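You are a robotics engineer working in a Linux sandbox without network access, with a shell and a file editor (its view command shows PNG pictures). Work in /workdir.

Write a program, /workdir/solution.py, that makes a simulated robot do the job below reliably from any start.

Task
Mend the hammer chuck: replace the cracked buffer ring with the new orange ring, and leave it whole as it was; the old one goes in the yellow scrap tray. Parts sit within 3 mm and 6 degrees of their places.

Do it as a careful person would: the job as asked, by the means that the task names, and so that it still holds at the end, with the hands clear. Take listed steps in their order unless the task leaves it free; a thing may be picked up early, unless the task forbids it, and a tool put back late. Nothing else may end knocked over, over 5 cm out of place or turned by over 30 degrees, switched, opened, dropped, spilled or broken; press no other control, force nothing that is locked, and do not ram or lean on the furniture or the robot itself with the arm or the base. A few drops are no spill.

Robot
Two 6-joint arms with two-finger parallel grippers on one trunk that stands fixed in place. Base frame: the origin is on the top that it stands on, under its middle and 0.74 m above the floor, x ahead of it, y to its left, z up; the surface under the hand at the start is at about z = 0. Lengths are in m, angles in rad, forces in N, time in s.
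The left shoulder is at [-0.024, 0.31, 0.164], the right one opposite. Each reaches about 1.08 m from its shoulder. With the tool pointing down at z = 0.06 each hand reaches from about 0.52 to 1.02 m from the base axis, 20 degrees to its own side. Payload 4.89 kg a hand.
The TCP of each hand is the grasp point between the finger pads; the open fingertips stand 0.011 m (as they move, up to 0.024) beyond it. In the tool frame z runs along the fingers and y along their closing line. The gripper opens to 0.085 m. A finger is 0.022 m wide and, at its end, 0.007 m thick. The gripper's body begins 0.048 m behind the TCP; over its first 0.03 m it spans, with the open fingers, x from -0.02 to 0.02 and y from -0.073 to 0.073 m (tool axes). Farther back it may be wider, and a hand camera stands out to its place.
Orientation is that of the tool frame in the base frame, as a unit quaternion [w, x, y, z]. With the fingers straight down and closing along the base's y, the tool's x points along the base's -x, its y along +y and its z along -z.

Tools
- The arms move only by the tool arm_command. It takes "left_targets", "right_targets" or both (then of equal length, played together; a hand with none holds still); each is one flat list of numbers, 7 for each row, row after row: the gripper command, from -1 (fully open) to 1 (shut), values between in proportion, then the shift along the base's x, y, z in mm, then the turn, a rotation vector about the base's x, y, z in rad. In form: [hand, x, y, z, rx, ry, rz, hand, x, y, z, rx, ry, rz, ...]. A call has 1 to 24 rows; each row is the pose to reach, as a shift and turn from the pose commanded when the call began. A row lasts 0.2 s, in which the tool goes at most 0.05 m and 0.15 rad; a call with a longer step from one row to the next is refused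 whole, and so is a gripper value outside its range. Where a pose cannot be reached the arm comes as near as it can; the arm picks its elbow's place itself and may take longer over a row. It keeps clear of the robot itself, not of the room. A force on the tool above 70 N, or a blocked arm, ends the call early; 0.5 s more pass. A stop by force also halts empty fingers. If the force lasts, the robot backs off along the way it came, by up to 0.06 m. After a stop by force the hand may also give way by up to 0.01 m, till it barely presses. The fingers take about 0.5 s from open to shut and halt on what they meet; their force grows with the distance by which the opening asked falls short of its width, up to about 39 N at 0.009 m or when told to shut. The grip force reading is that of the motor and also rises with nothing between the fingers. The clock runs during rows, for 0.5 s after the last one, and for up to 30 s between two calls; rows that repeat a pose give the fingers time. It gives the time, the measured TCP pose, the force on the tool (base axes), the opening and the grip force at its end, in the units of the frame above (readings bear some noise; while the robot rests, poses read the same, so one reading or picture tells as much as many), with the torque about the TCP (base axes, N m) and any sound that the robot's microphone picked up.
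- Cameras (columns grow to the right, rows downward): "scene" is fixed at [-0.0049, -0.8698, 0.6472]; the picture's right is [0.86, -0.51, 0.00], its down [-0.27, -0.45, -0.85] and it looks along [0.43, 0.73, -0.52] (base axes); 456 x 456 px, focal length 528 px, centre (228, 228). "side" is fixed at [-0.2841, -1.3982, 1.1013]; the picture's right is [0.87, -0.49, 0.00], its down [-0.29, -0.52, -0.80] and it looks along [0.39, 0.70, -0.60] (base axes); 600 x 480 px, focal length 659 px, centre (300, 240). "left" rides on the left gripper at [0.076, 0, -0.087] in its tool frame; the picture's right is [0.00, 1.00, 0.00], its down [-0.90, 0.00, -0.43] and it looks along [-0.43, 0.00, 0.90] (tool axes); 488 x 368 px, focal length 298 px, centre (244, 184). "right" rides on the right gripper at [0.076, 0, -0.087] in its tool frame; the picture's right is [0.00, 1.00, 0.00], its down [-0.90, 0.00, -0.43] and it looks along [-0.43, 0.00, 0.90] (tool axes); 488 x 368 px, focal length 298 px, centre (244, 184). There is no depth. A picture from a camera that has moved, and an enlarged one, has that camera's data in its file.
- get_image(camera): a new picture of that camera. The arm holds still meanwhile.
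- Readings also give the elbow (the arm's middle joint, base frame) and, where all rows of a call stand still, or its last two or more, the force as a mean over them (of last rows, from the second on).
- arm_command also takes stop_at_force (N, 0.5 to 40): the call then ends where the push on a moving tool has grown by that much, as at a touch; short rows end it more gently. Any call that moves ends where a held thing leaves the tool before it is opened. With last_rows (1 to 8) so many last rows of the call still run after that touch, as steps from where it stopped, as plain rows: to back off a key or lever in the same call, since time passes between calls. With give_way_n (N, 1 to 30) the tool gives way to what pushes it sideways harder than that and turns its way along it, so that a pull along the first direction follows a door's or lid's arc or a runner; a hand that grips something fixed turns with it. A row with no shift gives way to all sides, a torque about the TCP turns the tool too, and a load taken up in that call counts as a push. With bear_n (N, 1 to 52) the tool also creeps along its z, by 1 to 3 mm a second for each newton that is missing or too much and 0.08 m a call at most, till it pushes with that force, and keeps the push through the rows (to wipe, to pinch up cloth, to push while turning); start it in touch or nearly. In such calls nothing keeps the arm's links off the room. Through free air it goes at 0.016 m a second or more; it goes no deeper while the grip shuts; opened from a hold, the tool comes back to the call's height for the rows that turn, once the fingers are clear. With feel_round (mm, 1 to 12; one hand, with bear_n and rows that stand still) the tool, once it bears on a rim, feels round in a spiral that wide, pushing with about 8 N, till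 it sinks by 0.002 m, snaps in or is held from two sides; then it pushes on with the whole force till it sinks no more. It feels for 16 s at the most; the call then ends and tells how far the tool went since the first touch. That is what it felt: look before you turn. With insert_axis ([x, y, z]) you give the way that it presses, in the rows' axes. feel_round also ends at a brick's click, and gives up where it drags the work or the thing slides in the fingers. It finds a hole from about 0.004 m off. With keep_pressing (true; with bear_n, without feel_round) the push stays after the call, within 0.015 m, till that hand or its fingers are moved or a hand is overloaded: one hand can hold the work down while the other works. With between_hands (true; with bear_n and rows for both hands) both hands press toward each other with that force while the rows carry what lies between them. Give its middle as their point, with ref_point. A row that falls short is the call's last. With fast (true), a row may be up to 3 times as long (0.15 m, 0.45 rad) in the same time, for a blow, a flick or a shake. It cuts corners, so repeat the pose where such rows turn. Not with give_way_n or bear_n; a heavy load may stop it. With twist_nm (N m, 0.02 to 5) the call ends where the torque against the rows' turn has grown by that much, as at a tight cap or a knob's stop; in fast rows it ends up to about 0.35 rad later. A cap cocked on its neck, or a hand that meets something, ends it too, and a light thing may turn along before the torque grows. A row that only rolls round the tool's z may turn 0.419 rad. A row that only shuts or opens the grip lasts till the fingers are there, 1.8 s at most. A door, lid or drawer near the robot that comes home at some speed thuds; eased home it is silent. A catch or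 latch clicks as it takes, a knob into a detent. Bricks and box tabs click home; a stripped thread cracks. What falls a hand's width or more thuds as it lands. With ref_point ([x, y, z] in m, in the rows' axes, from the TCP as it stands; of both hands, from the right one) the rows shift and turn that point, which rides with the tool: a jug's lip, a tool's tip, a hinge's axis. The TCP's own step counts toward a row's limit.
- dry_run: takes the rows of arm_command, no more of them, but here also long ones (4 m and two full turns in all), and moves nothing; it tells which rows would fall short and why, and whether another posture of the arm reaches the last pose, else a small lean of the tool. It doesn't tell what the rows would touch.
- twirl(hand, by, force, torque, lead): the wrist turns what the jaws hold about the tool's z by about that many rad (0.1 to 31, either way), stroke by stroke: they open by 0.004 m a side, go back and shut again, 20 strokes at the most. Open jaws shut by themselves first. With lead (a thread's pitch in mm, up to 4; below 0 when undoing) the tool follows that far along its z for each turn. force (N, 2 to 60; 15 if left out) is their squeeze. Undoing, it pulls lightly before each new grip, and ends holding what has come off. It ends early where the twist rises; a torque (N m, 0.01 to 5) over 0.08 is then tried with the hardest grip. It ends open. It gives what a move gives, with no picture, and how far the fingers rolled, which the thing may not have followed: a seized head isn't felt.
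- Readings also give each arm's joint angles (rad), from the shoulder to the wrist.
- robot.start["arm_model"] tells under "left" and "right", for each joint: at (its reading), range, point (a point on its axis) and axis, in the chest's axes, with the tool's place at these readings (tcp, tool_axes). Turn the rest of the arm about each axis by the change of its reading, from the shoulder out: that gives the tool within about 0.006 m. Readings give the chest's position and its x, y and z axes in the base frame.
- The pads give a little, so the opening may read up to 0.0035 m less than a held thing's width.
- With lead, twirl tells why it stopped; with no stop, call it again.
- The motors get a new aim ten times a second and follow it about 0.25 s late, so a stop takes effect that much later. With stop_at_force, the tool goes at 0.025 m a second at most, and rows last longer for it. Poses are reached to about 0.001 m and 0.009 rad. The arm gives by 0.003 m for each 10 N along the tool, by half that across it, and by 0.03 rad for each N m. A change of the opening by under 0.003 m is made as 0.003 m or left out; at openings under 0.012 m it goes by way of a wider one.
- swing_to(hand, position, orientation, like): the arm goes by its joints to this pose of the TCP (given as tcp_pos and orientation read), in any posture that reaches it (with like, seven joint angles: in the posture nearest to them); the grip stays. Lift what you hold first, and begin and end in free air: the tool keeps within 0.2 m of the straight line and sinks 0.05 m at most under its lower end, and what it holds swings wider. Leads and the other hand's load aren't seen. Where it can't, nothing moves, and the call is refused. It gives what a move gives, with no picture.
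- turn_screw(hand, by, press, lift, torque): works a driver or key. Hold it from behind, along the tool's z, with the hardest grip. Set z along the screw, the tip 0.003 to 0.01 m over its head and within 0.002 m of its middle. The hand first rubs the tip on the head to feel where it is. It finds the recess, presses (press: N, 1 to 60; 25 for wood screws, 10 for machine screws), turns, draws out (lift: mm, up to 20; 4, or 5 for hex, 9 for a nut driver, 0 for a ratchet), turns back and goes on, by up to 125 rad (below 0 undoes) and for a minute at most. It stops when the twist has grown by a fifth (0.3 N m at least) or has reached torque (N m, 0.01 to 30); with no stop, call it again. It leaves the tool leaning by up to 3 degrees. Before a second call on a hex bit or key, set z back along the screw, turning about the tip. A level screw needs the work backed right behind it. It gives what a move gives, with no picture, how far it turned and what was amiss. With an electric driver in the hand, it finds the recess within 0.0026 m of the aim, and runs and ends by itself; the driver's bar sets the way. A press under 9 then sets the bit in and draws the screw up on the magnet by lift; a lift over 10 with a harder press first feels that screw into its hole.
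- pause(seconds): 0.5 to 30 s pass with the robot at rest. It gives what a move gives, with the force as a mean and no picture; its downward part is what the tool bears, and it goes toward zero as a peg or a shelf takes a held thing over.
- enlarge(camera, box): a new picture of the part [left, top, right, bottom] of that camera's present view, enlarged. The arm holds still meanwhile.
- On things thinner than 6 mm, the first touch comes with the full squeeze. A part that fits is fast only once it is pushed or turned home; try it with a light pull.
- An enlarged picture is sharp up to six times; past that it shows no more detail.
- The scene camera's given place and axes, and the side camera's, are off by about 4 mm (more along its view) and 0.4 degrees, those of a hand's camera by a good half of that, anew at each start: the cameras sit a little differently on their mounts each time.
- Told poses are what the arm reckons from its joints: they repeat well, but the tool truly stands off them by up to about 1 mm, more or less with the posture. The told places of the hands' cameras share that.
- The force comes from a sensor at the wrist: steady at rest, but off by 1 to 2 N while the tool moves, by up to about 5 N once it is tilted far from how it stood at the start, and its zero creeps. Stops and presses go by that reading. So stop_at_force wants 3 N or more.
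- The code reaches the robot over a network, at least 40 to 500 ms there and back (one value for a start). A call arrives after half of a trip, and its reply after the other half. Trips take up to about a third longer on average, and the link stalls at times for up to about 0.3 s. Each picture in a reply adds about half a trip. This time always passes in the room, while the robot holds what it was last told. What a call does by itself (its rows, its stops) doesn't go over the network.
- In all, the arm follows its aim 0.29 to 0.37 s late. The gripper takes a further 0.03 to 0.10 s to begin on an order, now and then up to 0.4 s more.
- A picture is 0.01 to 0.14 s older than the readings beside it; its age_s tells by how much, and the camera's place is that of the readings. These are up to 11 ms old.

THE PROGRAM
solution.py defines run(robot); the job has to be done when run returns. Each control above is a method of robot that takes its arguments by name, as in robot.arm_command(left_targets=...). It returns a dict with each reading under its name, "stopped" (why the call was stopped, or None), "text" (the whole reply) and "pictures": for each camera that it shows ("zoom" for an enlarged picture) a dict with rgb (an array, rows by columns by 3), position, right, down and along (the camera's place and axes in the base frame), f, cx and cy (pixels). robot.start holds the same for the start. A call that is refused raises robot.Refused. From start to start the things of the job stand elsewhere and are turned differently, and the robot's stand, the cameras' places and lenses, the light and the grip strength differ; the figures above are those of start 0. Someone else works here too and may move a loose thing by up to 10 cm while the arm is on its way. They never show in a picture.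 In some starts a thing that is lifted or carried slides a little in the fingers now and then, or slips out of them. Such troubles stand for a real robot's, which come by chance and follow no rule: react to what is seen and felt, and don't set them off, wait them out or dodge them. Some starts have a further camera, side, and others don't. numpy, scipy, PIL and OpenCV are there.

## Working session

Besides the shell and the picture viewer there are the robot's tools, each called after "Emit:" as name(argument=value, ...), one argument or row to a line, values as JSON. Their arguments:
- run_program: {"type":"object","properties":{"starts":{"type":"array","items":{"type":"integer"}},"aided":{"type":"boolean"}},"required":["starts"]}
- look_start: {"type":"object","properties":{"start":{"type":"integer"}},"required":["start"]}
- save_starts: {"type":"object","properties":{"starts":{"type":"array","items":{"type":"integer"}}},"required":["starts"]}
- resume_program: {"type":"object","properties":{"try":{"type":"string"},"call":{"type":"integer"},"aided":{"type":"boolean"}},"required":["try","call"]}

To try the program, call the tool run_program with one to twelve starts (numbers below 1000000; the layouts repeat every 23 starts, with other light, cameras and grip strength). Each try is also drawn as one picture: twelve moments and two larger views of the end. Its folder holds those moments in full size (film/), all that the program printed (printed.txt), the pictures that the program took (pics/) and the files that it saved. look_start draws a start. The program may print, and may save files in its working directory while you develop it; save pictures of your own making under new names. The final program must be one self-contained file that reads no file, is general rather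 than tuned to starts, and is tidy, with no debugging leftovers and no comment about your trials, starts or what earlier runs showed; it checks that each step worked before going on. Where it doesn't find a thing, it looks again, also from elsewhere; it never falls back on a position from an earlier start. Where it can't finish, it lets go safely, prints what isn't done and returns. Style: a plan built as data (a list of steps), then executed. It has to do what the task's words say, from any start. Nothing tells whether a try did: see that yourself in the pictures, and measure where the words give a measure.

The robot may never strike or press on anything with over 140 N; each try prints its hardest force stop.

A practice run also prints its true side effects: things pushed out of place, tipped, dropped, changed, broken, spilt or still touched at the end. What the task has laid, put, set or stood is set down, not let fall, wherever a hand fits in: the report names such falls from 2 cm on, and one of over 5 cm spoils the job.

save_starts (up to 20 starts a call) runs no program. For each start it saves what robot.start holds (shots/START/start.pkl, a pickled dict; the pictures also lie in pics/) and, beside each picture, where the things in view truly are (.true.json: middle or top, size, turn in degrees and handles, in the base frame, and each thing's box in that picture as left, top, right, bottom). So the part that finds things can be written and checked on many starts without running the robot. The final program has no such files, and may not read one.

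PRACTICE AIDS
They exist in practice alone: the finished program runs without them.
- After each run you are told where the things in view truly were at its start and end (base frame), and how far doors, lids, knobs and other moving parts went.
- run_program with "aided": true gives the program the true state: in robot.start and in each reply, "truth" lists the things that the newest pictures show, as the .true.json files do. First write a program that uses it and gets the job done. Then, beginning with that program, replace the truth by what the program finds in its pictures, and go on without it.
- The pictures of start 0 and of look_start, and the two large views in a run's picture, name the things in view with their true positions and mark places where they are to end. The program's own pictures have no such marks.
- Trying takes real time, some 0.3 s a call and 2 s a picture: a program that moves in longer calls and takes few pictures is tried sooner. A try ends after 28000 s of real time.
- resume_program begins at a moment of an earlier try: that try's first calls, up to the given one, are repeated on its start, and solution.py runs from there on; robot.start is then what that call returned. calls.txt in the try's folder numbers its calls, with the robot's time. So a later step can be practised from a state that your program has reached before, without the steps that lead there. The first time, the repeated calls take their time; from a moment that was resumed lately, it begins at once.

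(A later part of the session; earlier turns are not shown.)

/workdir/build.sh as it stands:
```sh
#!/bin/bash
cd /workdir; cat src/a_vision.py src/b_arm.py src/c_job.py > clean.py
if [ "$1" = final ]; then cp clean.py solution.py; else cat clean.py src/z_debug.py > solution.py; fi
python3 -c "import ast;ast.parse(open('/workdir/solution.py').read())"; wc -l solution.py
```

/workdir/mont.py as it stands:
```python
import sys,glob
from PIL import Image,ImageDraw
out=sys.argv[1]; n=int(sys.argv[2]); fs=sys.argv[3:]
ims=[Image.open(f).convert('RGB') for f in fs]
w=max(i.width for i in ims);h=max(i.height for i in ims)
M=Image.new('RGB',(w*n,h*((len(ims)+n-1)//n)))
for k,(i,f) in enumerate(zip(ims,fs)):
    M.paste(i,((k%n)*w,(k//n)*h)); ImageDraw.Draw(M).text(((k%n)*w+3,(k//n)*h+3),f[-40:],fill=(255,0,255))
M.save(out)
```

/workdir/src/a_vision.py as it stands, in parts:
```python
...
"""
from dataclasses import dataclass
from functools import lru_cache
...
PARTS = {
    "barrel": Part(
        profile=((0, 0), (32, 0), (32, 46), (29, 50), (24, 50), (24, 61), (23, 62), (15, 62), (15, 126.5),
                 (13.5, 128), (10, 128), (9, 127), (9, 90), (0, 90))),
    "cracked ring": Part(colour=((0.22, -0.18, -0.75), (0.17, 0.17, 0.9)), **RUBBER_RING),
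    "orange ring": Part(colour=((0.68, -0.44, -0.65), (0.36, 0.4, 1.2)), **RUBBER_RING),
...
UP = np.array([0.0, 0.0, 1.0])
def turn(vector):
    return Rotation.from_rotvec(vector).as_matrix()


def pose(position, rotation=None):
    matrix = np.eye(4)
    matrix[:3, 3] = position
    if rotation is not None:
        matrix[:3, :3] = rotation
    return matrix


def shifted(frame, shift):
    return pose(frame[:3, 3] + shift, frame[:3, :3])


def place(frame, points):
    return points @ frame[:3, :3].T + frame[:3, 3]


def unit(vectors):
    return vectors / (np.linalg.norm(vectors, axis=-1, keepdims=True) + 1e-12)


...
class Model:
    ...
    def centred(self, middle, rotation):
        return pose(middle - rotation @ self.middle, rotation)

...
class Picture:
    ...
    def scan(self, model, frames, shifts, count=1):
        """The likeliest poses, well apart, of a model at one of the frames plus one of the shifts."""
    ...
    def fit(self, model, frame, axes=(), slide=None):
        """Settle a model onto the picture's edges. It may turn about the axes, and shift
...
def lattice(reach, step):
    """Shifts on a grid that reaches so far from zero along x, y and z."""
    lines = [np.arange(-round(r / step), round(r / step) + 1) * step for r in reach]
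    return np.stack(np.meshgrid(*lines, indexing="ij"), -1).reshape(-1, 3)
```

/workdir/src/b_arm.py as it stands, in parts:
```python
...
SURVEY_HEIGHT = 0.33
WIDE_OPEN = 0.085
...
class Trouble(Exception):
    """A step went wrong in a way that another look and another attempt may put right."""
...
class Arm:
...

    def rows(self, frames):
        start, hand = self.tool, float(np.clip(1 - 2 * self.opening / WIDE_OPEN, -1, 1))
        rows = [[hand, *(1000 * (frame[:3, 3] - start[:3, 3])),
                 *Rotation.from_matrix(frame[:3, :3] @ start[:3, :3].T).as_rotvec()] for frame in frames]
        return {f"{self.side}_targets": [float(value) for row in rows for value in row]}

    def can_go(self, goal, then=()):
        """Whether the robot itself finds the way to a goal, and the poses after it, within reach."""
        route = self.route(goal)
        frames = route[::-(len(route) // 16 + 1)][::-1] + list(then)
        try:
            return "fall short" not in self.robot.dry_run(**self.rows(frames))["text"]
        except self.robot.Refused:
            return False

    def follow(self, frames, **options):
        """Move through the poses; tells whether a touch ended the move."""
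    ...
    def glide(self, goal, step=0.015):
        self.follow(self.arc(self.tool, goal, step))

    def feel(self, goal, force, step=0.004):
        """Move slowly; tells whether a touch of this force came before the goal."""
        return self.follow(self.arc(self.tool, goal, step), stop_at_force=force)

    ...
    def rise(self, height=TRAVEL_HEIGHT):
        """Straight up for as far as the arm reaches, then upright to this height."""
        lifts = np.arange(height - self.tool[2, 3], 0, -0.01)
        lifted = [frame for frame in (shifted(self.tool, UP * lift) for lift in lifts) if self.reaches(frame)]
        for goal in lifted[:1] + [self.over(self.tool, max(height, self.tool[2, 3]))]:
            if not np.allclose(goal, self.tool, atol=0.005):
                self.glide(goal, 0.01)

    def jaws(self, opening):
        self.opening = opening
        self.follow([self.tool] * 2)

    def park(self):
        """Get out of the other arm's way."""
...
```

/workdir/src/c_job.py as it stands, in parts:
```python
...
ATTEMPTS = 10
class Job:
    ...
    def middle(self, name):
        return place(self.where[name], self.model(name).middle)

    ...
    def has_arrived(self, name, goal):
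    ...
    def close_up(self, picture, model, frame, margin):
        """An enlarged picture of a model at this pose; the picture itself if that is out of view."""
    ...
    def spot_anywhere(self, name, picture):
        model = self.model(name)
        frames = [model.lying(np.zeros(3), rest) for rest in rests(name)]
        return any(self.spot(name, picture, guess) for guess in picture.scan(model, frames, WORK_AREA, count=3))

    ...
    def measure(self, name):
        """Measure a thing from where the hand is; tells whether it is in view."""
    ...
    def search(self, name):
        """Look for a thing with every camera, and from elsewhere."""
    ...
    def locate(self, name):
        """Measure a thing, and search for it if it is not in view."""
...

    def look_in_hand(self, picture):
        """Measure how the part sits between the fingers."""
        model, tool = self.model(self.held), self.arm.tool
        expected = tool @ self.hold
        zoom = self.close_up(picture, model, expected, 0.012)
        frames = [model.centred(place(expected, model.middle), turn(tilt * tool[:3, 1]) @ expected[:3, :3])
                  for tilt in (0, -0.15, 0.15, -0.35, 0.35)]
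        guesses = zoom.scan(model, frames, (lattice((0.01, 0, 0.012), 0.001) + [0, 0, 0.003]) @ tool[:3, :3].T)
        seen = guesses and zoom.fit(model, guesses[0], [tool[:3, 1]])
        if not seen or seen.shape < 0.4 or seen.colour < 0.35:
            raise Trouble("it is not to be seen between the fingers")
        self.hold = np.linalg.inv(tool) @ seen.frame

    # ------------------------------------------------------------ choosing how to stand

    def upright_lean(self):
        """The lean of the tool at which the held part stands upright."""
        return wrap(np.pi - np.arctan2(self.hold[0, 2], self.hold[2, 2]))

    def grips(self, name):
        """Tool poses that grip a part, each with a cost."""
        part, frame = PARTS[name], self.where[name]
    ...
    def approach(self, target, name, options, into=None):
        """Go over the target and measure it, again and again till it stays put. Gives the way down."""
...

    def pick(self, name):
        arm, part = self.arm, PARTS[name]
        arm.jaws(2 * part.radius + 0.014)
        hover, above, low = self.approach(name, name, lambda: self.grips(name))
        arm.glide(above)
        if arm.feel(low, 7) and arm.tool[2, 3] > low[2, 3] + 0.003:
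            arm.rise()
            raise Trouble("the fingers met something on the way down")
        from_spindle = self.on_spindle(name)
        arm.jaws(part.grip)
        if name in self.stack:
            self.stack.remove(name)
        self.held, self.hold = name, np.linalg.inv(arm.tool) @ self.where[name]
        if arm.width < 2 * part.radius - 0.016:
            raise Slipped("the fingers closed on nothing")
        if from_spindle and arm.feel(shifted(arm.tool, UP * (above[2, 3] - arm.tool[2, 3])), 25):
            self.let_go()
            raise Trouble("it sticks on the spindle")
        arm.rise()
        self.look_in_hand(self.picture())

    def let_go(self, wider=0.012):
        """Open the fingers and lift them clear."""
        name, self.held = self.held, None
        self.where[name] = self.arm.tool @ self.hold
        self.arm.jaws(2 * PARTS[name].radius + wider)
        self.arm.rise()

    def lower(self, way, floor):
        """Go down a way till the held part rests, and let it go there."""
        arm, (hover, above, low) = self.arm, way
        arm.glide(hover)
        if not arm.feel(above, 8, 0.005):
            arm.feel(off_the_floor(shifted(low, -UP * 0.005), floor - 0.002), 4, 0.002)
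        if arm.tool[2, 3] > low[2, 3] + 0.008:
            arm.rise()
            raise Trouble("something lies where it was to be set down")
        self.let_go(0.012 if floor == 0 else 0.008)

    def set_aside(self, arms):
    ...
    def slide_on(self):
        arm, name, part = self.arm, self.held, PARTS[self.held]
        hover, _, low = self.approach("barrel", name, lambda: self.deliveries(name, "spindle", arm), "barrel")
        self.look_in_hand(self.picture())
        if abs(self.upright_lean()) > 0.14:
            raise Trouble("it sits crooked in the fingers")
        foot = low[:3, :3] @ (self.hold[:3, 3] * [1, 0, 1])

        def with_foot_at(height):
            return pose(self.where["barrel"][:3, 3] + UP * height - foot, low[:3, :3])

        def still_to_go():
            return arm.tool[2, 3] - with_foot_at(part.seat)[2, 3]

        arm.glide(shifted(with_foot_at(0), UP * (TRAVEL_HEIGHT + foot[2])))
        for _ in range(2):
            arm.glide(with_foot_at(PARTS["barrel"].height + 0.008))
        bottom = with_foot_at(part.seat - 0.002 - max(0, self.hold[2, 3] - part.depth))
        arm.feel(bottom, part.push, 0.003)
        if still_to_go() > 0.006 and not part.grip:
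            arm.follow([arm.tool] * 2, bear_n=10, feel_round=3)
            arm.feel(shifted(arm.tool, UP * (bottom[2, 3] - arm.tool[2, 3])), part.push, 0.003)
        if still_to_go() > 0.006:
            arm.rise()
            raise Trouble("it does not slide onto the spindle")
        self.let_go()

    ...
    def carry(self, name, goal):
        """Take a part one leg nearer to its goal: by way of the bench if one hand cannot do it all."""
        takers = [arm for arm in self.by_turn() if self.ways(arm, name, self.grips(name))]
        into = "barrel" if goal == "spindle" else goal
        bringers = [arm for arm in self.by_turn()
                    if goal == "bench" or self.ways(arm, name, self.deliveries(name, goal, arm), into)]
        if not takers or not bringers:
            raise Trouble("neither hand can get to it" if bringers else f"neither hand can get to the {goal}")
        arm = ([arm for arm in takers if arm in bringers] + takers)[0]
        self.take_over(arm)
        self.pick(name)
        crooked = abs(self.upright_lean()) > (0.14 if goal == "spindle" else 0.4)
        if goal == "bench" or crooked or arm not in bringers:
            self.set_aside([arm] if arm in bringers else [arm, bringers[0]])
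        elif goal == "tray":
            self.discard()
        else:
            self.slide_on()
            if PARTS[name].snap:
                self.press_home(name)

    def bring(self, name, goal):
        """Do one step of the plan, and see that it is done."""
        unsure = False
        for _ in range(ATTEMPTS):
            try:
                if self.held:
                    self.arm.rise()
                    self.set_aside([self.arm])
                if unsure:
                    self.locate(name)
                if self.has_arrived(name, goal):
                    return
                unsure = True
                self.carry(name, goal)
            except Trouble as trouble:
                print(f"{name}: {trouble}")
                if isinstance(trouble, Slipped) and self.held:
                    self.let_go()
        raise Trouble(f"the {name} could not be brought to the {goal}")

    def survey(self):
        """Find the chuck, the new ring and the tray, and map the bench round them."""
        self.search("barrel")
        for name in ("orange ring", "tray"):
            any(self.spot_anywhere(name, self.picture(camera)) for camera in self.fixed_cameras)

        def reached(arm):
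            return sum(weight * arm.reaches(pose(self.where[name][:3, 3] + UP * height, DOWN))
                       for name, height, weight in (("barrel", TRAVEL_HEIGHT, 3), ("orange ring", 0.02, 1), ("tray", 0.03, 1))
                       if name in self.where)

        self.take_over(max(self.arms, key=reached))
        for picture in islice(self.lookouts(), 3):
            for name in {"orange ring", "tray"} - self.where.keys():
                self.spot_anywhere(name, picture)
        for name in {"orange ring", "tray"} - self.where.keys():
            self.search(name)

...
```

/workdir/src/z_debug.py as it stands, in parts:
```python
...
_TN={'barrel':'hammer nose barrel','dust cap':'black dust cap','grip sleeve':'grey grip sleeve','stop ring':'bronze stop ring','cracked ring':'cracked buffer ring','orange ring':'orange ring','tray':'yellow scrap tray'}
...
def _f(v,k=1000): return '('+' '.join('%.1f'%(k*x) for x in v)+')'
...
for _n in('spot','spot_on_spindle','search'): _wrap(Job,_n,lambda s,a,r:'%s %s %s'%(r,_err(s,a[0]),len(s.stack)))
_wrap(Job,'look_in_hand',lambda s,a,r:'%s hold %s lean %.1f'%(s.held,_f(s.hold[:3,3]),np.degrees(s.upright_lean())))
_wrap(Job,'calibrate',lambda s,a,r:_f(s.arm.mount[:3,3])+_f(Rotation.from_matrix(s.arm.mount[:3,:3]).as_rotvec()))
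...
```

```bash
cd /workdir && grep -v "^   #" runs/012_start0/log.txt | grep -v "^fit\|^choose" | cut -c1-150; grep -n -B14 "not to be seen" runs/012_start0/log.txt | head -30 | cut -c1-170
```

```text
spot ['barrel'] True (389.4 -154.0 64.0) az1.00 ERR(-4.6 -9.0 0.0) tilt0 5 0.1s
search ['barrel'] None (389.4 -154.0 64.0) az1.00 ERR(-4.6 -9.0 0.0) tilt0 5 0.4s
spot ['orange ring'] True (317.7 -316.7 7.0) az1.00 ERR(-3.3 -8.7 0.0) tilt0 5 0.2s
spot ['tray'] True (468.5 -378.2 15.0) az1.00 ERR(-2.5 -8.2 -0.0) tilt0 5 0.4s
take_over [] (None, 'right') 0.0s
take_over [] (None, 'right') 0.0s
spot_on_spindle ['dust cap'] True (396.8 -145.1 120.0) az1.00 ERR(2.8 -0.1 0.0) tilt0 5 0.2s
spot_on_spindle ['dust cap'] True (397.0 -145.3 120.0) az1.00 ERR(3.0 -0.3 0.0) tilt0 5 0.2s
   dry right hand would fall short: row 15, 16 (row 15: joint 6 at its end (1 is at the shoulder); short by 0.003 m and 2.321 rad; another posture of 
   dry right hand would fall short: row 10, 11, 12, 13, 14 (row 10: joint 6 at its end (1 is at the shoulder); short by 0.001 m and 2.217 rad; another
calibrate ['barrel'] (-0.2 -2.8 -0.6)(1.0 0.1 -0.4) 0.4s
spot_on_spindle ['dust cap'] True (393.5 -145.8 120.0) az1.00 ERR(-0.5 -0.8 0.0) tilt0 5 0.2s
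look_in_hand [] dust cap hold (-0.8 -0.2 25.7) lean 1.2 0.1s
pick ['dust cap'] (None, 'right') 1.4s
confirm [] True 0.0s
set_aside [] (None, 'right') 0.1s
spot ['dust cap'] True (310.1 -48.8 12.0) az1.00 ERR(-0.9 -0.8 0.0) tilt0 4 0.2s
bring ['dust cap', 'bench'] (None, 'right') 1.7s
take_over [] (None, 'right') 0.0s
spot_on_spindle ['grip sleeve'] True (393.1 -145.5 83.0) az1.00 ERR(-0.9 -0.5 0.0) tilt0 4 0.2s
look_in_hand [] grip sleeve hold (0.1 -0.1 35.4) lean 0.1 0.1s
pick ['grip sleeve'] (None, 'right') 0.4s
confirm [] True 0.0s
set_aside [] (None, 'right') 0.1s
spot ['grip sleeve'] True (265.6 -184.4 25.0) az1.00 ERR(-0.4 -0.4 0.0) tilt0 3 0.4s
bring ['grip sleeve', 'bench'] (None, 'right') 1.0s
take_over [] (None, 'right') 0.0s
spot_on_spindle ['stop ring'] True (393.2 -145.5 80.5) az1.00 ERR(-0.8 -0.5 -0.5) tilt0 3 0.1s
look_in_hand [] stop ring hold (-0.3 -0.4 23.7) lean 0.1 0.1s
pick ['stop ring'] (None, 'right') 0.4s
confirm [] True 0.0s
set_aside [] (None, 'right') 0.1s
spot ['stop ring'] True (395.1 -13.6 4.5) az1.00 ERR(0.1 -0.6 -0.5) tilt0 2 0.1s
bring ['stop ring', 'bench'] (None, 'right') 0.7s
take_over [] (None, 'right') 0.0s
spot_on_spindle ['cracked ring'] True (393.1 -145.5 69.0) az1.00 ERR(-0.9 -0.5 0.0) tilt0 2 0.1s
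look_in_hand [] cracked ring hold (-0.9 -0.2 29.1) lean 1.0 0.1s
pick ['cracked ring'] (None, 'right') 0.4s
spot ['tray'] True (470.5 -370.0 15.0) az1.00 ERR(-0.5 -0.0 -0.0) tilt0 1 0.3s
spot ['tray'] True (470.7 -370.1 15.0) az1.00 ERR(-0.3 -0.1 -0.0) tilt0 1 0.4s
discard [] (None, 'right') 0.8s
spot ['cracked ring'] True (468.2 -371.0 11.0) az1.00 ERR(-0.8 0.0 0.0) tilt0 1 0.2s
bring ['cracked ring', 'tray'] (None, 'right') 1.4s
take_over [] (None, 'right') 0.0s
spot ['orange ring'] True (320.4 -307.6 7.0) az1.00 ERR(-0.6 0.4 0.0) tilt0 1 0.1s
spot ['orange ring'] True (320.4 -307.4 7.0) az1.00 ERR(-0.6 0.6 0.0) tilt0 1 0.1s
look_in_hand [] TROUBLE it is not to be seen between the fingers
pick ['orange ring'] TROUBLE it is not to be seen between the fingers
confirm [] True 0.0s
set_aside [] (None, 'right') 0.1s
spot ['orange ring'] False (479.8 -50.3 4.9) az1.00 ERR(202.8 232.7 -2.1) tilt0 1 0.0s
spot ['orange ring'] True (273.1 -292.1 7.0) az1.00 ERR(-3.9 -9.1 0.0) tilt0 1 0.2s
search ['orange ring'] None (273.1 -292.1 7.0) az1.00 ERR(-3.9 -9.1 0.0) tilt0 1 0.4s
take_over [] (None, 'right') 0.0s
spot ['orange ring'] True (276.1 -282.7 7.0) az1.00 ERR(-0.9 0.3 0.0) tilt0 1 0.1s
spot ['orange ring'] True (276.1 -282.7 7.0) az1.00 ERR(-0.9 0.3 0.0) tilt0 1 0.1s
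look_in_hand [] orange ring hold (-2.5 -0.7 25.4) lean 8.5 0.1s
pick ['orange ring'] (None, 'right') 0.6s
confirm [] True 0.0s
set_aside [] (None, 'right') 0.1s
spot ['orange ring'] True (358.9 -268.5 7.0) az1.00 ERR(-0.1 0.5 0.0) tilt0 1 0.1s
take_over [] (None, 'right') 0.0s
spot ['orange ring'] True (358.9 -268.7 7.0) az1.00 ERR(-0.1 0.3 0.0) tilt0 1 0.2s
look_in_hand [] orange ring hold (-1.2 -1.0 24.7) lean -0.2 0.1s
pick ['orange ring'] (None, 'right') 0.4s
spot ['barrel'] True (393.1 -145.4 64.0) az1.00 ERR(-0.9 -0.4 0.0) tilt0 1 0.1s
look_in_hand [] orange ring hold (-1.2 -0.5 24.6) lean -0.0 0.1s
slide_on [] (None, 'right') 0.3s
spot_on_spindle ['orange ring'] True (393.0 -145.5 69.0) az1.00 ERR(-0.0 -0.5 0.0) tilt0 2 0.1s
bring ['orange ring', 'spindle'] (None, 'right') 3.7s
take_over [] (None, 'right') 0.0s
spot ['stop ring'] True (394.6 -14.0 4.5) az1.00 ERR(-0.4 -1.0 -0.5) tilt0 2 0.1s
look_in_hand [] stop ring hold (-0.7 -0.9 24.4) lean 0.1 0.1s
pick ['stop ring'] (None, 'right') 0.4s
spot ['barrel'] True (393.1 -145.8 64.0) az1.00 ERR(-0.9 -0.8 0.0) tilt0 2 0.1s
look_in_hand [] stop ring hold (-0.7 -0.8 24.4) lean 0.0 0.1s
slide_on [] (None, 'right') 0.3s
spot_on_spindle ['stop ring'] True (393.0 -145.7 80.5) az1.00 ERR(-1.0 -0.7 -0.5) tilt0 3 0.2s
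bring ['stop ring', 'spindle'] (None, 'right') 1.1s
take_over [] (None, 'right') 0.0s
spot ['grip sleeve'] True (265.4 -184.6 25.0) az1.00 ERR(-0.6 -0.6 0.0) tilt0 3 0.5s
look_in_hand [] grip sleeve hold (0.4 -0.7 35.3) lean 0.1 0.1s
pick ['grip sleeve'] (None, 'right') 0.7s
spot ['barrel'] True (393.1 -145.6 64.0) az1.00 ERR(-0.9 -0.6 0.0) tilt0 3 0.1s
look_in_hand [] grip sleeve hold (0.6 -0.5 35.3) lean 0.0 0.1s
slide_on [] (None, 'right') 0.3s
spot_on_spindle ['grip sleeve'] True (393.0 -145.5 83.0) az1.00 ERR(-1.0 0.5 0.0) tilt0 4 0.2s
bring ['grip sleeve', 'spindle'] (None, 'right') 1.5s
take_over [] (None, 'right') 0.0s
spot ['dust cap'] True (310.0 -48.6 12.0) az1.00 ERR(-1.0 -0.6 0.0) tilt0 4 0.2s
pick ['dust cap'] TROUBLE it slipped out of the fingers
spot ['dust cap'] True (309.8 -48.9 12.0) az1.00 ERR(-0.2 0.1 0.0) tilt0 4 0.8s
take_over [] (None, 'right') 0.0s
spot ['dust cap'] True (309.6 -49.0 12.0) az1.00 ERR(-0.4 0.0 0.0) tilt0 4 0.2s
look_in_hand [] dust cap hold (-3.6 -0.6 27.6) lean 1.5 0.1s
pick ['dust cap'] (None, 'right') 0.5s
spot ['barrel'] True (393.4 -145.7 64.0) az1.00 ERR(-0.6 -0.7 0.0) tilt0 4 0.1s
look_in_hand [] dust cap hold (-3.5 -0.4 28.0) lean 1.4 0.1s
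slide_on [] (None, 'right') 0.3s
press_home ['dust cap'] (True, 'right') 0.0s
spot_on_spindle ['dust cap'] True (393.3 -145.7 120.0) az1.00 ERR(0.3 -0.7 0.0) tilt0 5 0.2s
bring ['dust cap', 'spindle'] (None, 'right') 2.8s
210-fit [] (320.6 -307.6 -0.6) shape 0.92 col 0.87 az1.000 0.0s
211-spot ['orange ring'] True (320.4 -307.6 7.0) az1.00 ERR(-0.6 0.4 0.0) tilt0 1 0.1s
212-choose ['orange ring'] (320.4 -307.6 23.5) yaw 0.00 tilt (0.0 -0.0 0.0) 0.1s
213-   #147 t270 r (319.6 -307.7 191.0) F [0.3, -0.5, -0.4] w61.9 gf0.1   
214-   #148 get_image right
215-   #149 enlarge right
216-fit [] (320.6 -307.4 -0.7) shape 0.91 col 0.87 az1.000 0.0s
217-spot ['orange ring'] True (320.4 -307.4 7.0) az1.00 ERR(-0.6 0.6 0.0) tilt0 1 0.1s
218-   #150 t274 r (320.5 -307.7 73.3) F [-0.3, 0.0, -0.2] w61.9 gf0.1   
219-   #151 t278 r (321.0 -306.9 23.3) F [-0.2, -0.3, -0.7] w61.9 gf0.1 {'stop_at_force': 7}  
220-   #152 t280 r (321.0 -307.0 23.3) F [-0.4, -0.1, -0.6] w46.7 gf0.1   
221-   #153 t284 r (320.0 -307.0 189.6) F [-0.2, -0.1, -0.7] w46.7 gf0.1   
222-   #154 get_image right
223-   #155 enlarge right
224:look_in_hand [] TROUBLE it is not to be seen between the fingers
225:pick ['orange ring'] TROUBLE it is not to be seen between the fingers
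```

```bash
cd /workdir && ls runs/012_start0/pics | grep png | tr '\n' ' ' | cut -c1-1500; echo; grep -n -A12 "^spot \['dust cap'\] True (310.0" runs/012_start0/log.txt | cut -c1-200; tail -42 runs/012_start0/log.txt | cut -c1-200
```

```text
000_left.png 000_right.png 000_scene.png 000_side.png 001_scene.png 002_zoom.png 003_scene.png 004_zoom.png 005_scene.png 006_zoom.png 011_right.png 015_right.png 019_right.png 025_right.png 026_zoom.png 029_right.png 030_zoom.png 034_right.png 035_zoom.png 039_right.png 040_zoom.png 044_right.png 045_zoom.png 050_right.png 051_zoom.png 059_right.png 060_zoom.png 063_right.png 076_right.png 077_zoom.png 082_right.png 083_zoom.png 092_right.png 093_zoom.png 096_right.png 106_right.png 107_zoom.png 112_right.png 113_zoom.png 122_right.png 123_zoom.png 126_right.png 136_right.png 137_zoom.png 142_right.png 143_zoom.png 151_right.png 152_zoom.png 156_right.png 157_zoom.png 160_right.png 161_zoom.png 170_right.png 171_zoom.png 175_right.png 176_zoom.png 179_right.png 180_zoom.png 186_right.png 187_zoom.png 191_right.png 200_right.png 201_zoom.png 202_scene.png 203_zoom.png 207_right.png 208_zoom.png 211_right.png 212_zoom.png 219_right.png 220_zoom.png 223_right.png 233_right.png 234_zoom.png 239_right.png 240_zoom.png 246_right.png 247_zoom.png 251_right.png 252_zoom.png 253_right.png 254_zoom.png 264_right.png 265_zoom.png 269_right.png 270_zoom.png 277_right.png 278_zoom.png 281_right.png 282_zoom.png 283_right.png 284_zoom.png 291_right.png 292_zoom.png 297_right.png 298_zoom.png 303_right.png 304_zoom.png 308_right.png 309_zoom.png 310_right.png 311_zoom.png 319_right.png 320_zoom.png 325_right.png 326_zoom.png 330_right.png 331_zoom.png 335_right.png 336_zoom.png 342_right.p

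419:spot ['dust cap'] True (310.0 -48.6 12.0) az1.00 ERR(-1.0 -0.6 0.0) tilt0 4 0.2s
420-   #284 t522 r (310.0 -48.7 74.6) F [0.4, -0.7, -0.6] w58.0 gf0.0   
421-   #285 t526 r (310.2 -48.5 23.9) F [0.4, 0.0, -0.3] w58.0 gf0.1 {'stop_at_force': 7}  
422-   #286 t528 r (310.3 -48.5 24.2) F [0.1, 0.0, 0.0] w42.4 gf1.8  stopped in row 3 (right hand): the held thing left the tool; the commanded pose is now the 
423-pick ['dust cap'] TROUBLE it slipped out of the fingers
424-   #287 get_image right
425-   #288 enlarge right
426-fit [] (311.7 -49.4 -2.5) shape 0.70 col 0.82 az1.000 0.0s
427-fit [] (306.0 -48.6 12.2) shape 0.22 col 0.75 az0.963 0.1s
428-fit [] (320.8 -52.0 -5.2) shape 0.43 col 0.80 az0.969 0.1s
429-fit [] (312.1 -49.5 -2.6) shape 0.74 col 0.82 az1.000 0.1s
430-fit [] (296.5 -35.6 22.4) shape 0.24 col 0.66 az0.917 0.1s
431-fit [] (306.1 -45.9 7.4) shape 0.20 col 0.55 az0.951 0.1s
   #293 enlarge right
fit [] (309.8 -49.0 -0.7) shape 0.87 col 0.98 az1.000 0.1s
spot ['dust cap'] True (309.6 -49.0 12.0) az1.00 ERR(-0.4 0.0 0.0) tilt0 4 0.2s
   #294 t539 r (309.9 -49.3 74.8) F [0.1, 0.1, 0.1] w58.0 gf0.1   
   #295 t543 r (309.7 -48.7 24.6) F [-0.1, -0.3, -0.1] w58.0 gf0.0 {'stop_at_force': 7}  
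   #296 t545 r (309.7 -48.8 24.9) F [-0.1, -0.5, 0.6] w42.0 gf2.9   
   #297 t550 r (309.2 -48.9 189.1) F [0.6, 0.0, -0.7] w42.0 gf2.7   
   #298 get_image right
   #299 enlarge right
fit [] (312.5 -50.5 161.4) shape 0.75 col 0.88 az1.000 0.1s
look_in_hand [] dust cap hold (-3.6 -0.6 27.6) lean 1.5 0.1s
pick ['dust cap'] (None, 'right') 0.5s
choose ['dust cap', 'barrel'] (393.0 -145.5 132.5) yaw -0.26 tilt (0.0 -0.0 0.0) 0.0s
   #301 t554 r (441.7 -158.3 190.0) F [0.0, 0.4, -0.8] w42.0 gf3.1   
   #302 get_image right
   #303 enlarge right
fit [] (393.5 -145.7 -0.5) shape 0.78 col 0.93 az1.000 0.1s
spot ['barrel'] True (393.4 -145.7 64.0) az1.00 ERR(-0.6 -0.7 0.0) tilt0 4 0.1s
   #304 get_image right
   #305 enlarge right
fit [] (444.9 -159.6 162.0) shape 0.78 col 0.84 az1.000 0.1s
look_in_hand [] dust cap hold (-3.5 -0.4 28.0) lean 1.4 0.1s
   #306 t559 r (390.3 -144.5 190.4) F [0.2, 0.0, -1.1] w42.0 gf2.7   
   #307 t560 r (389.3 -145.0 163.9) F [-0.1, 0.3, -0.5] w42.0 gf3.1   
   #308 t562 r (389.4 -144.9 163.9) F [-0.4, 0.0, -0.8] w42.0 gf2.6   
   #309 t565 r (391.2 -144.5 132.9) F [0.5, 2.5, 5.4] w43.5 gf7.2 {'stop_at_force': 10}  
   #310 t568 r (391.2 -144.4 132.8) F [0.2, 0.4, -0.7] w56.0 gf0.0   
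   #311 t570 r (390.9 -145.0 187.6) F [0.5, 0.5, -0.7] w56.0 gf0.0   
slide_on [] (None, 'right') 0.3s
   #312 t572 r (391.0 -145.0 187.5) F [0.5, 0.5, -0.8] w18.8 gf0.1   
   #313 t573 r (392.9 -145.3 175.9) F [0.3, 0.0, -0.4] w18.8 gf0.1   
   #314 t578 r (394.8 -146.1 156.3) F [1.2, -0.8, 1.8] w18.8 gf0.0 {'stop_at_force': 32} stopped in row 18 (right hand): the force on the tool changed by as much as was asked; the ['heard: snap']
   #315 t580 r (393.5 -145.7 189.5) F [0.2, 0.2, -1.0] w18.8 gf0.1   
   #316 t582 r (393.5 -145.7 189.5) F [0.5, 0.2, -1.1] w58.0 gf0.0   
press_home ['dust cap'] (True, 'right') 0.0s
   #317 get_image right
   #318 enlarge right
fit [] (393.3 -145.7 -0.0) shape 0.75 col 1.00 az1.000 0.1s
fit [] (393.3 -145.7 108.0) shape 0.81 col 1.00 az1.000 0.0s
spot_on_spindle ['dust cap'] True (393.3 -145.7 120.0) az1.00 ERR(0.3 -0.7 0.0) tilt0 5 0.2s
bring ['dust cap', 'spindle'] (None, 'right') 2.8s
   #319 t587 r (393.3 -146.3 330.2) F [0.2, 0.5, -0.8] w58.0 gf0.0   
```

```bash
cd /workdir/runs/012_start0/pics && python3 ../../../mont.py /workdir/pics/m.png 3 179_right.png 186_right.png 220_zoom.png 060_zoom.png $(ls *_zoom.png | tail -4 | head -1) $(ls *_zoom.png | tail -2 | head -1)
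```

```text
(no output)
```

View /workdir/pics/m.png

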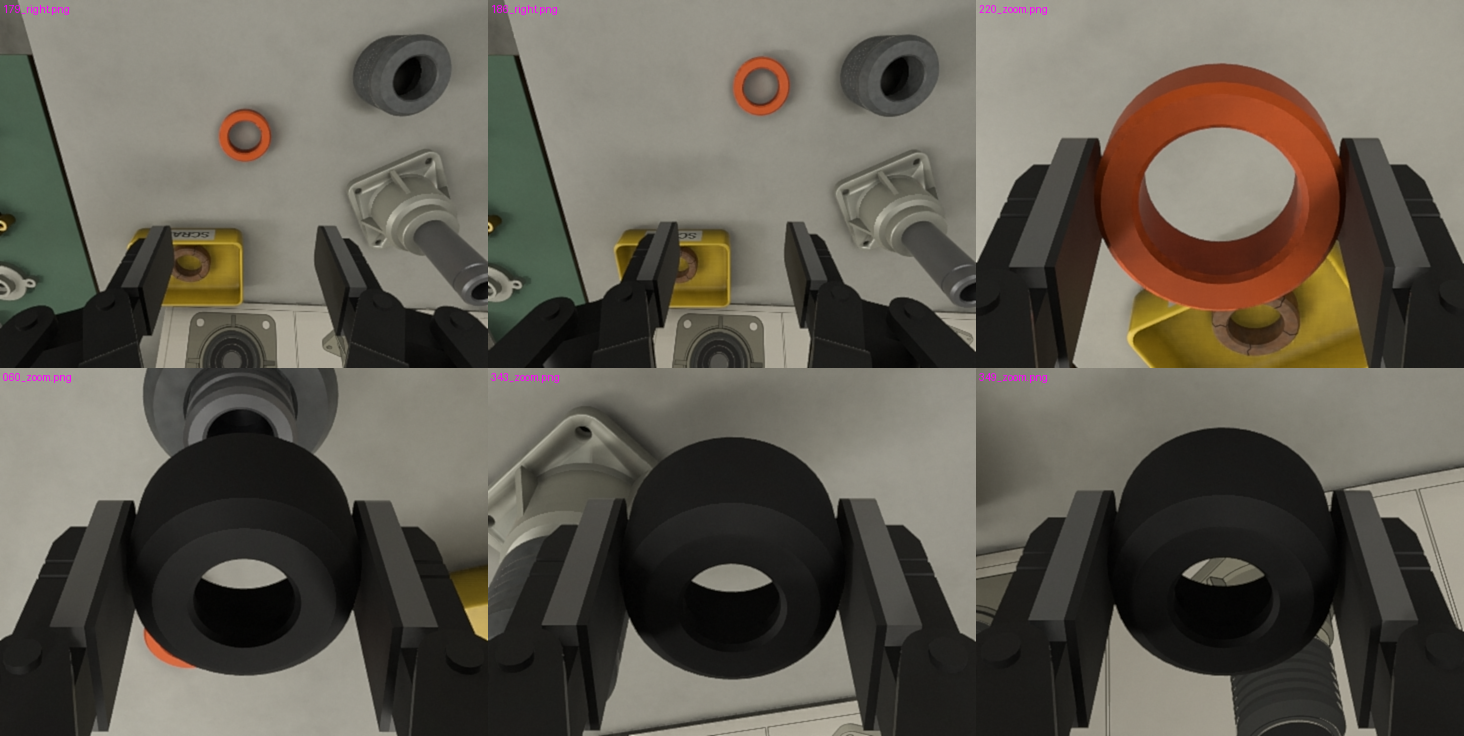

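```bash
cd /workdir && cat > ed.py <<'E'
def sub(f,a,b,n=1):
    s=open('src/'+f).read(); assert s.count(a)>=1,('missing',a[:60]); assert n==0 or s.count(a)==n,('many',s.count(a),a[:60]); open('src/'+f,'w').write(s.replace(a,b))
def between(f,a,b,new):
    s=open('src/'+f).read(); i=s.index(a); j=s.index(b,i+1); open('src/'+f,'w').write(s[:i]+new+s[j:])
E
python3 - <<'E'
from ed import *
between('b_arm.py','    def rows(self','    def can_go','''    def rows(self, frames):
        start, hand = self.tool, np.clip(1 - 2 * self.opening / WIDE_OPEN, -1, 1)
        values, twist = [], np.zeros(3)
        for frame in frames:
            short = Rotation.from_matrix(frame[:3, :3] @ start[:3, :3].T).as_rotvec()
            twist = min(short, short - 2 * np.pi * unit(short), key=lambda way: np.linalg.norm(way - twist))
            values += [hand, *(1000 * (frame[:3, 3] - start[:3, 3])), *twist]
        return {f"{self.side}_targets": [float(value) for value in values]}

''')
sub('b_arm.py','''        self.opening = opening
        self.follow([self.tool] * 2)
''','''        self.opening = opening
        with suppress(Slipped):   # a soft part that gives way can read as a lost one
            self.follow([self.tool] * 2)
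''')
sub('a_vision.py','from dataclasses import','from contextlib import suppress\nfrom dataclasses import')
between('c_job.py','    def look_in_hand','    # ------------------------------------------------------------ choosing','''    def look_in_hand(self):
        """Measure how the part sits between the fingers, which may have made it a little oval."""
        picture, tool = self.picture(), self.arm.tool
        model, part = self.model(self.held), PARTS[self.held]
        expected = tool @ self.hold
        narrowed = np.clip(self.arm.width / (2 * part.radius), 0.85, 1) if part.grip else 1
        oval = np.eye(3) + (narrowed - 1) * np.outer(self.hold[1, :3], self.hold[1, :3])
        frames = [model.centred(place(expected, model.middle), turn(tilt * tool[:3, 1]) @ expected[:3, :3] @ oval)
                  for tilt in (0, -0.15, 0.15, -0.35, 0.35)]
        zoom = self.close_up(picture, model, expected, 0.012)
        guesses = zoom.scan(model, frames, (lattice((0.01, 0, 0.012), 0.001) + [0, 0, 0.003]) @ tool[:3, :3].T)
        seen = guesses and zoom.fit(model, guesses[0], [tool[:3, 1]])
        if seen and seen.shape > 0.4 and seen.colour > 0.35:
            self.hold = np.linalg.inv(tool) @ seen.frame @ pose(0, np.linalg.inv(oval))
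            return
        if self.spot_anywhere(self.held, picture):
            self.held = None
        raise Trouble("it is not between the fingers")

''')
sub('c_job.py','self.look_in_hand(self.picture())','self.look_in_hand()',2)
between('c_job.py','    def pick(self','    def let_go','''    def pick(self, name):
        arm, part = self.arm, PARTS[name]
        arm.jaws(2 * part.radius + 0.014)
        _, above, low = self.approach(name, name, lambda: self.grips(name))
        on_spindle, before = self.on_spindle(name), self.middle(name)
        if not on_spindle:
            if arm.feel(above, 7, 0.005) or not self.measure(name) or np.linalg.norm(self.middle(name) - before) > 0.005:
                raise Trouble("it is no longer under the hand")
            low = shifted(low, (self.middle(name) - before) * [1, 1, 0])
        arm.glide(shifted(low, UP * (above[2, 3] - low[2, 3])))
        if arm.feel(low, 7) and arm.tool[2, 3] > low[2, 3] + 0.003:
            raise Trouble("the fingers met something on the way down")
        arm.jaws(part.grip)
        if name in self.stack:
            self.stack.remove(name)
        self.held, self.hold = name, np.linalg.inv(arm.tool) @ self.where[name]
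        if self.fingers_empty():
            raise Trouble("the fingers closed on nothing")
        if on_spindle and arm.feel(shifted(arm.tool, UP * (above[2, 3] - arm.tool[2, 3])), 25):
            self.let_go()
            raise Trouble("it sticks on the spindle")
        arm.rise()
        self.look_in_hand()

    def fingers_empty(self):
        return self.arm.width < 2 * PARTS[self.held].radius - 0.012

    def crooked(self):
        """Whether the held part hangs too far from upright; a light grip lets it right itself."""
        return abs(self.upright_lean()) > (0.3 if PARTS[self.held].grip else 0.12)

''')
sub('c_job.py','''            arm.rise()
            raise Trouble("something lies''','''            raise Trouble("something lies''')
sub('c_job.py','''            arm.rise()
            raise Trouble("it does not slide''','''            raise Trouble("it does not slide''')
sub('c_job.py','''if abs(self.upright_lean()) > 0.14:''','''if self.crooked():''')
sub('c_job.py','''foot = low[:3, :3] @ (self.hold[:3, 3] * [1, 0, 1])''','''foot = low[:3, :3] @ self.hold[:3, 3]''')
sub('c_job.py','''        crooked = abs(self.upright_lean()) > (0.14 if goal == "spindle" else 0.4)
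        if goal == "bench" or crooked or arm not in bringers:''','''        if goal == "bench" or self.crooked() or arm not in bringers:''')
between('c_job.py','    def bring(self','    def survey','''    def empty_hand(self):
        """After a mishap: lift the hand clear, and set down what it may still be holding."""
        if self.held and self.fingers_empty():
            self.let_go()
        self.arm.rise()
        if self.held:
            self.set_aside([self.arm])

    def bring(self, name, goal):
        """Do one step of the plan, and see that it is done."""
        for attempt in range(ATTEMPTS):
            try:
                if attempt:
                    self.empty_hand()
                    self.locate(name)
                    if self.has_arrived(name, goal):
                        return
                self.carry(name, goal)
            except Trouble as trouble:
                print(f"{name}: {trouble}")
        raise Trouble(f"the {name} could not be brought to the {goal}")

''')
sub('c_job.py','''            if self.held:
                self.arm.rise()
                self.set_aside([self.arm])
            self.arm.rise(SURVEY_HEIGHT)''','''            self.empty_hand()
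            self.arm.rise(SURVEY_HEIGHT)''')
sub('z_debug.py',"""'%s hold %s lean %.1f'%(s.held,_f(s.hold[:3,3]),np.degrees(s.upright_lean())))""","""'%s hold %s lean %.1f w%.1f'%(s.held,_f(s.hold[:3,3]),np.degrees(s.upright_lean()),1000*s.arm.width)+(' ERR'+_f(s.arm.tool[:3,:3].T@(place(s.arm.tool@s.hold,s.model(s.held).middle)-_T[_TN[s.held]]['centre']))+' tilt%s'%_T[_TN[s.held]]['tilt'] if _TN[s.held] in _T else ''))""")
E
cat > rep.py <<'E'
import sys,glob,re
for d in sorted(glob.glob(f'/workdir/runs/{sys.argv[1]}_start*'),key=lambda x:int(x.split('start')[-1])):
    L=open(d+'/log.txt').read().split('\n'); print('==',d.split('/')[-1])
    for l in L:
        if re.search(sys.argv[2],l): print('  ',l[:int(sys.argv[3]) if len(sys.argv)>3 else 150])
E
./build.sh
```

```text
1210 solution.py
```

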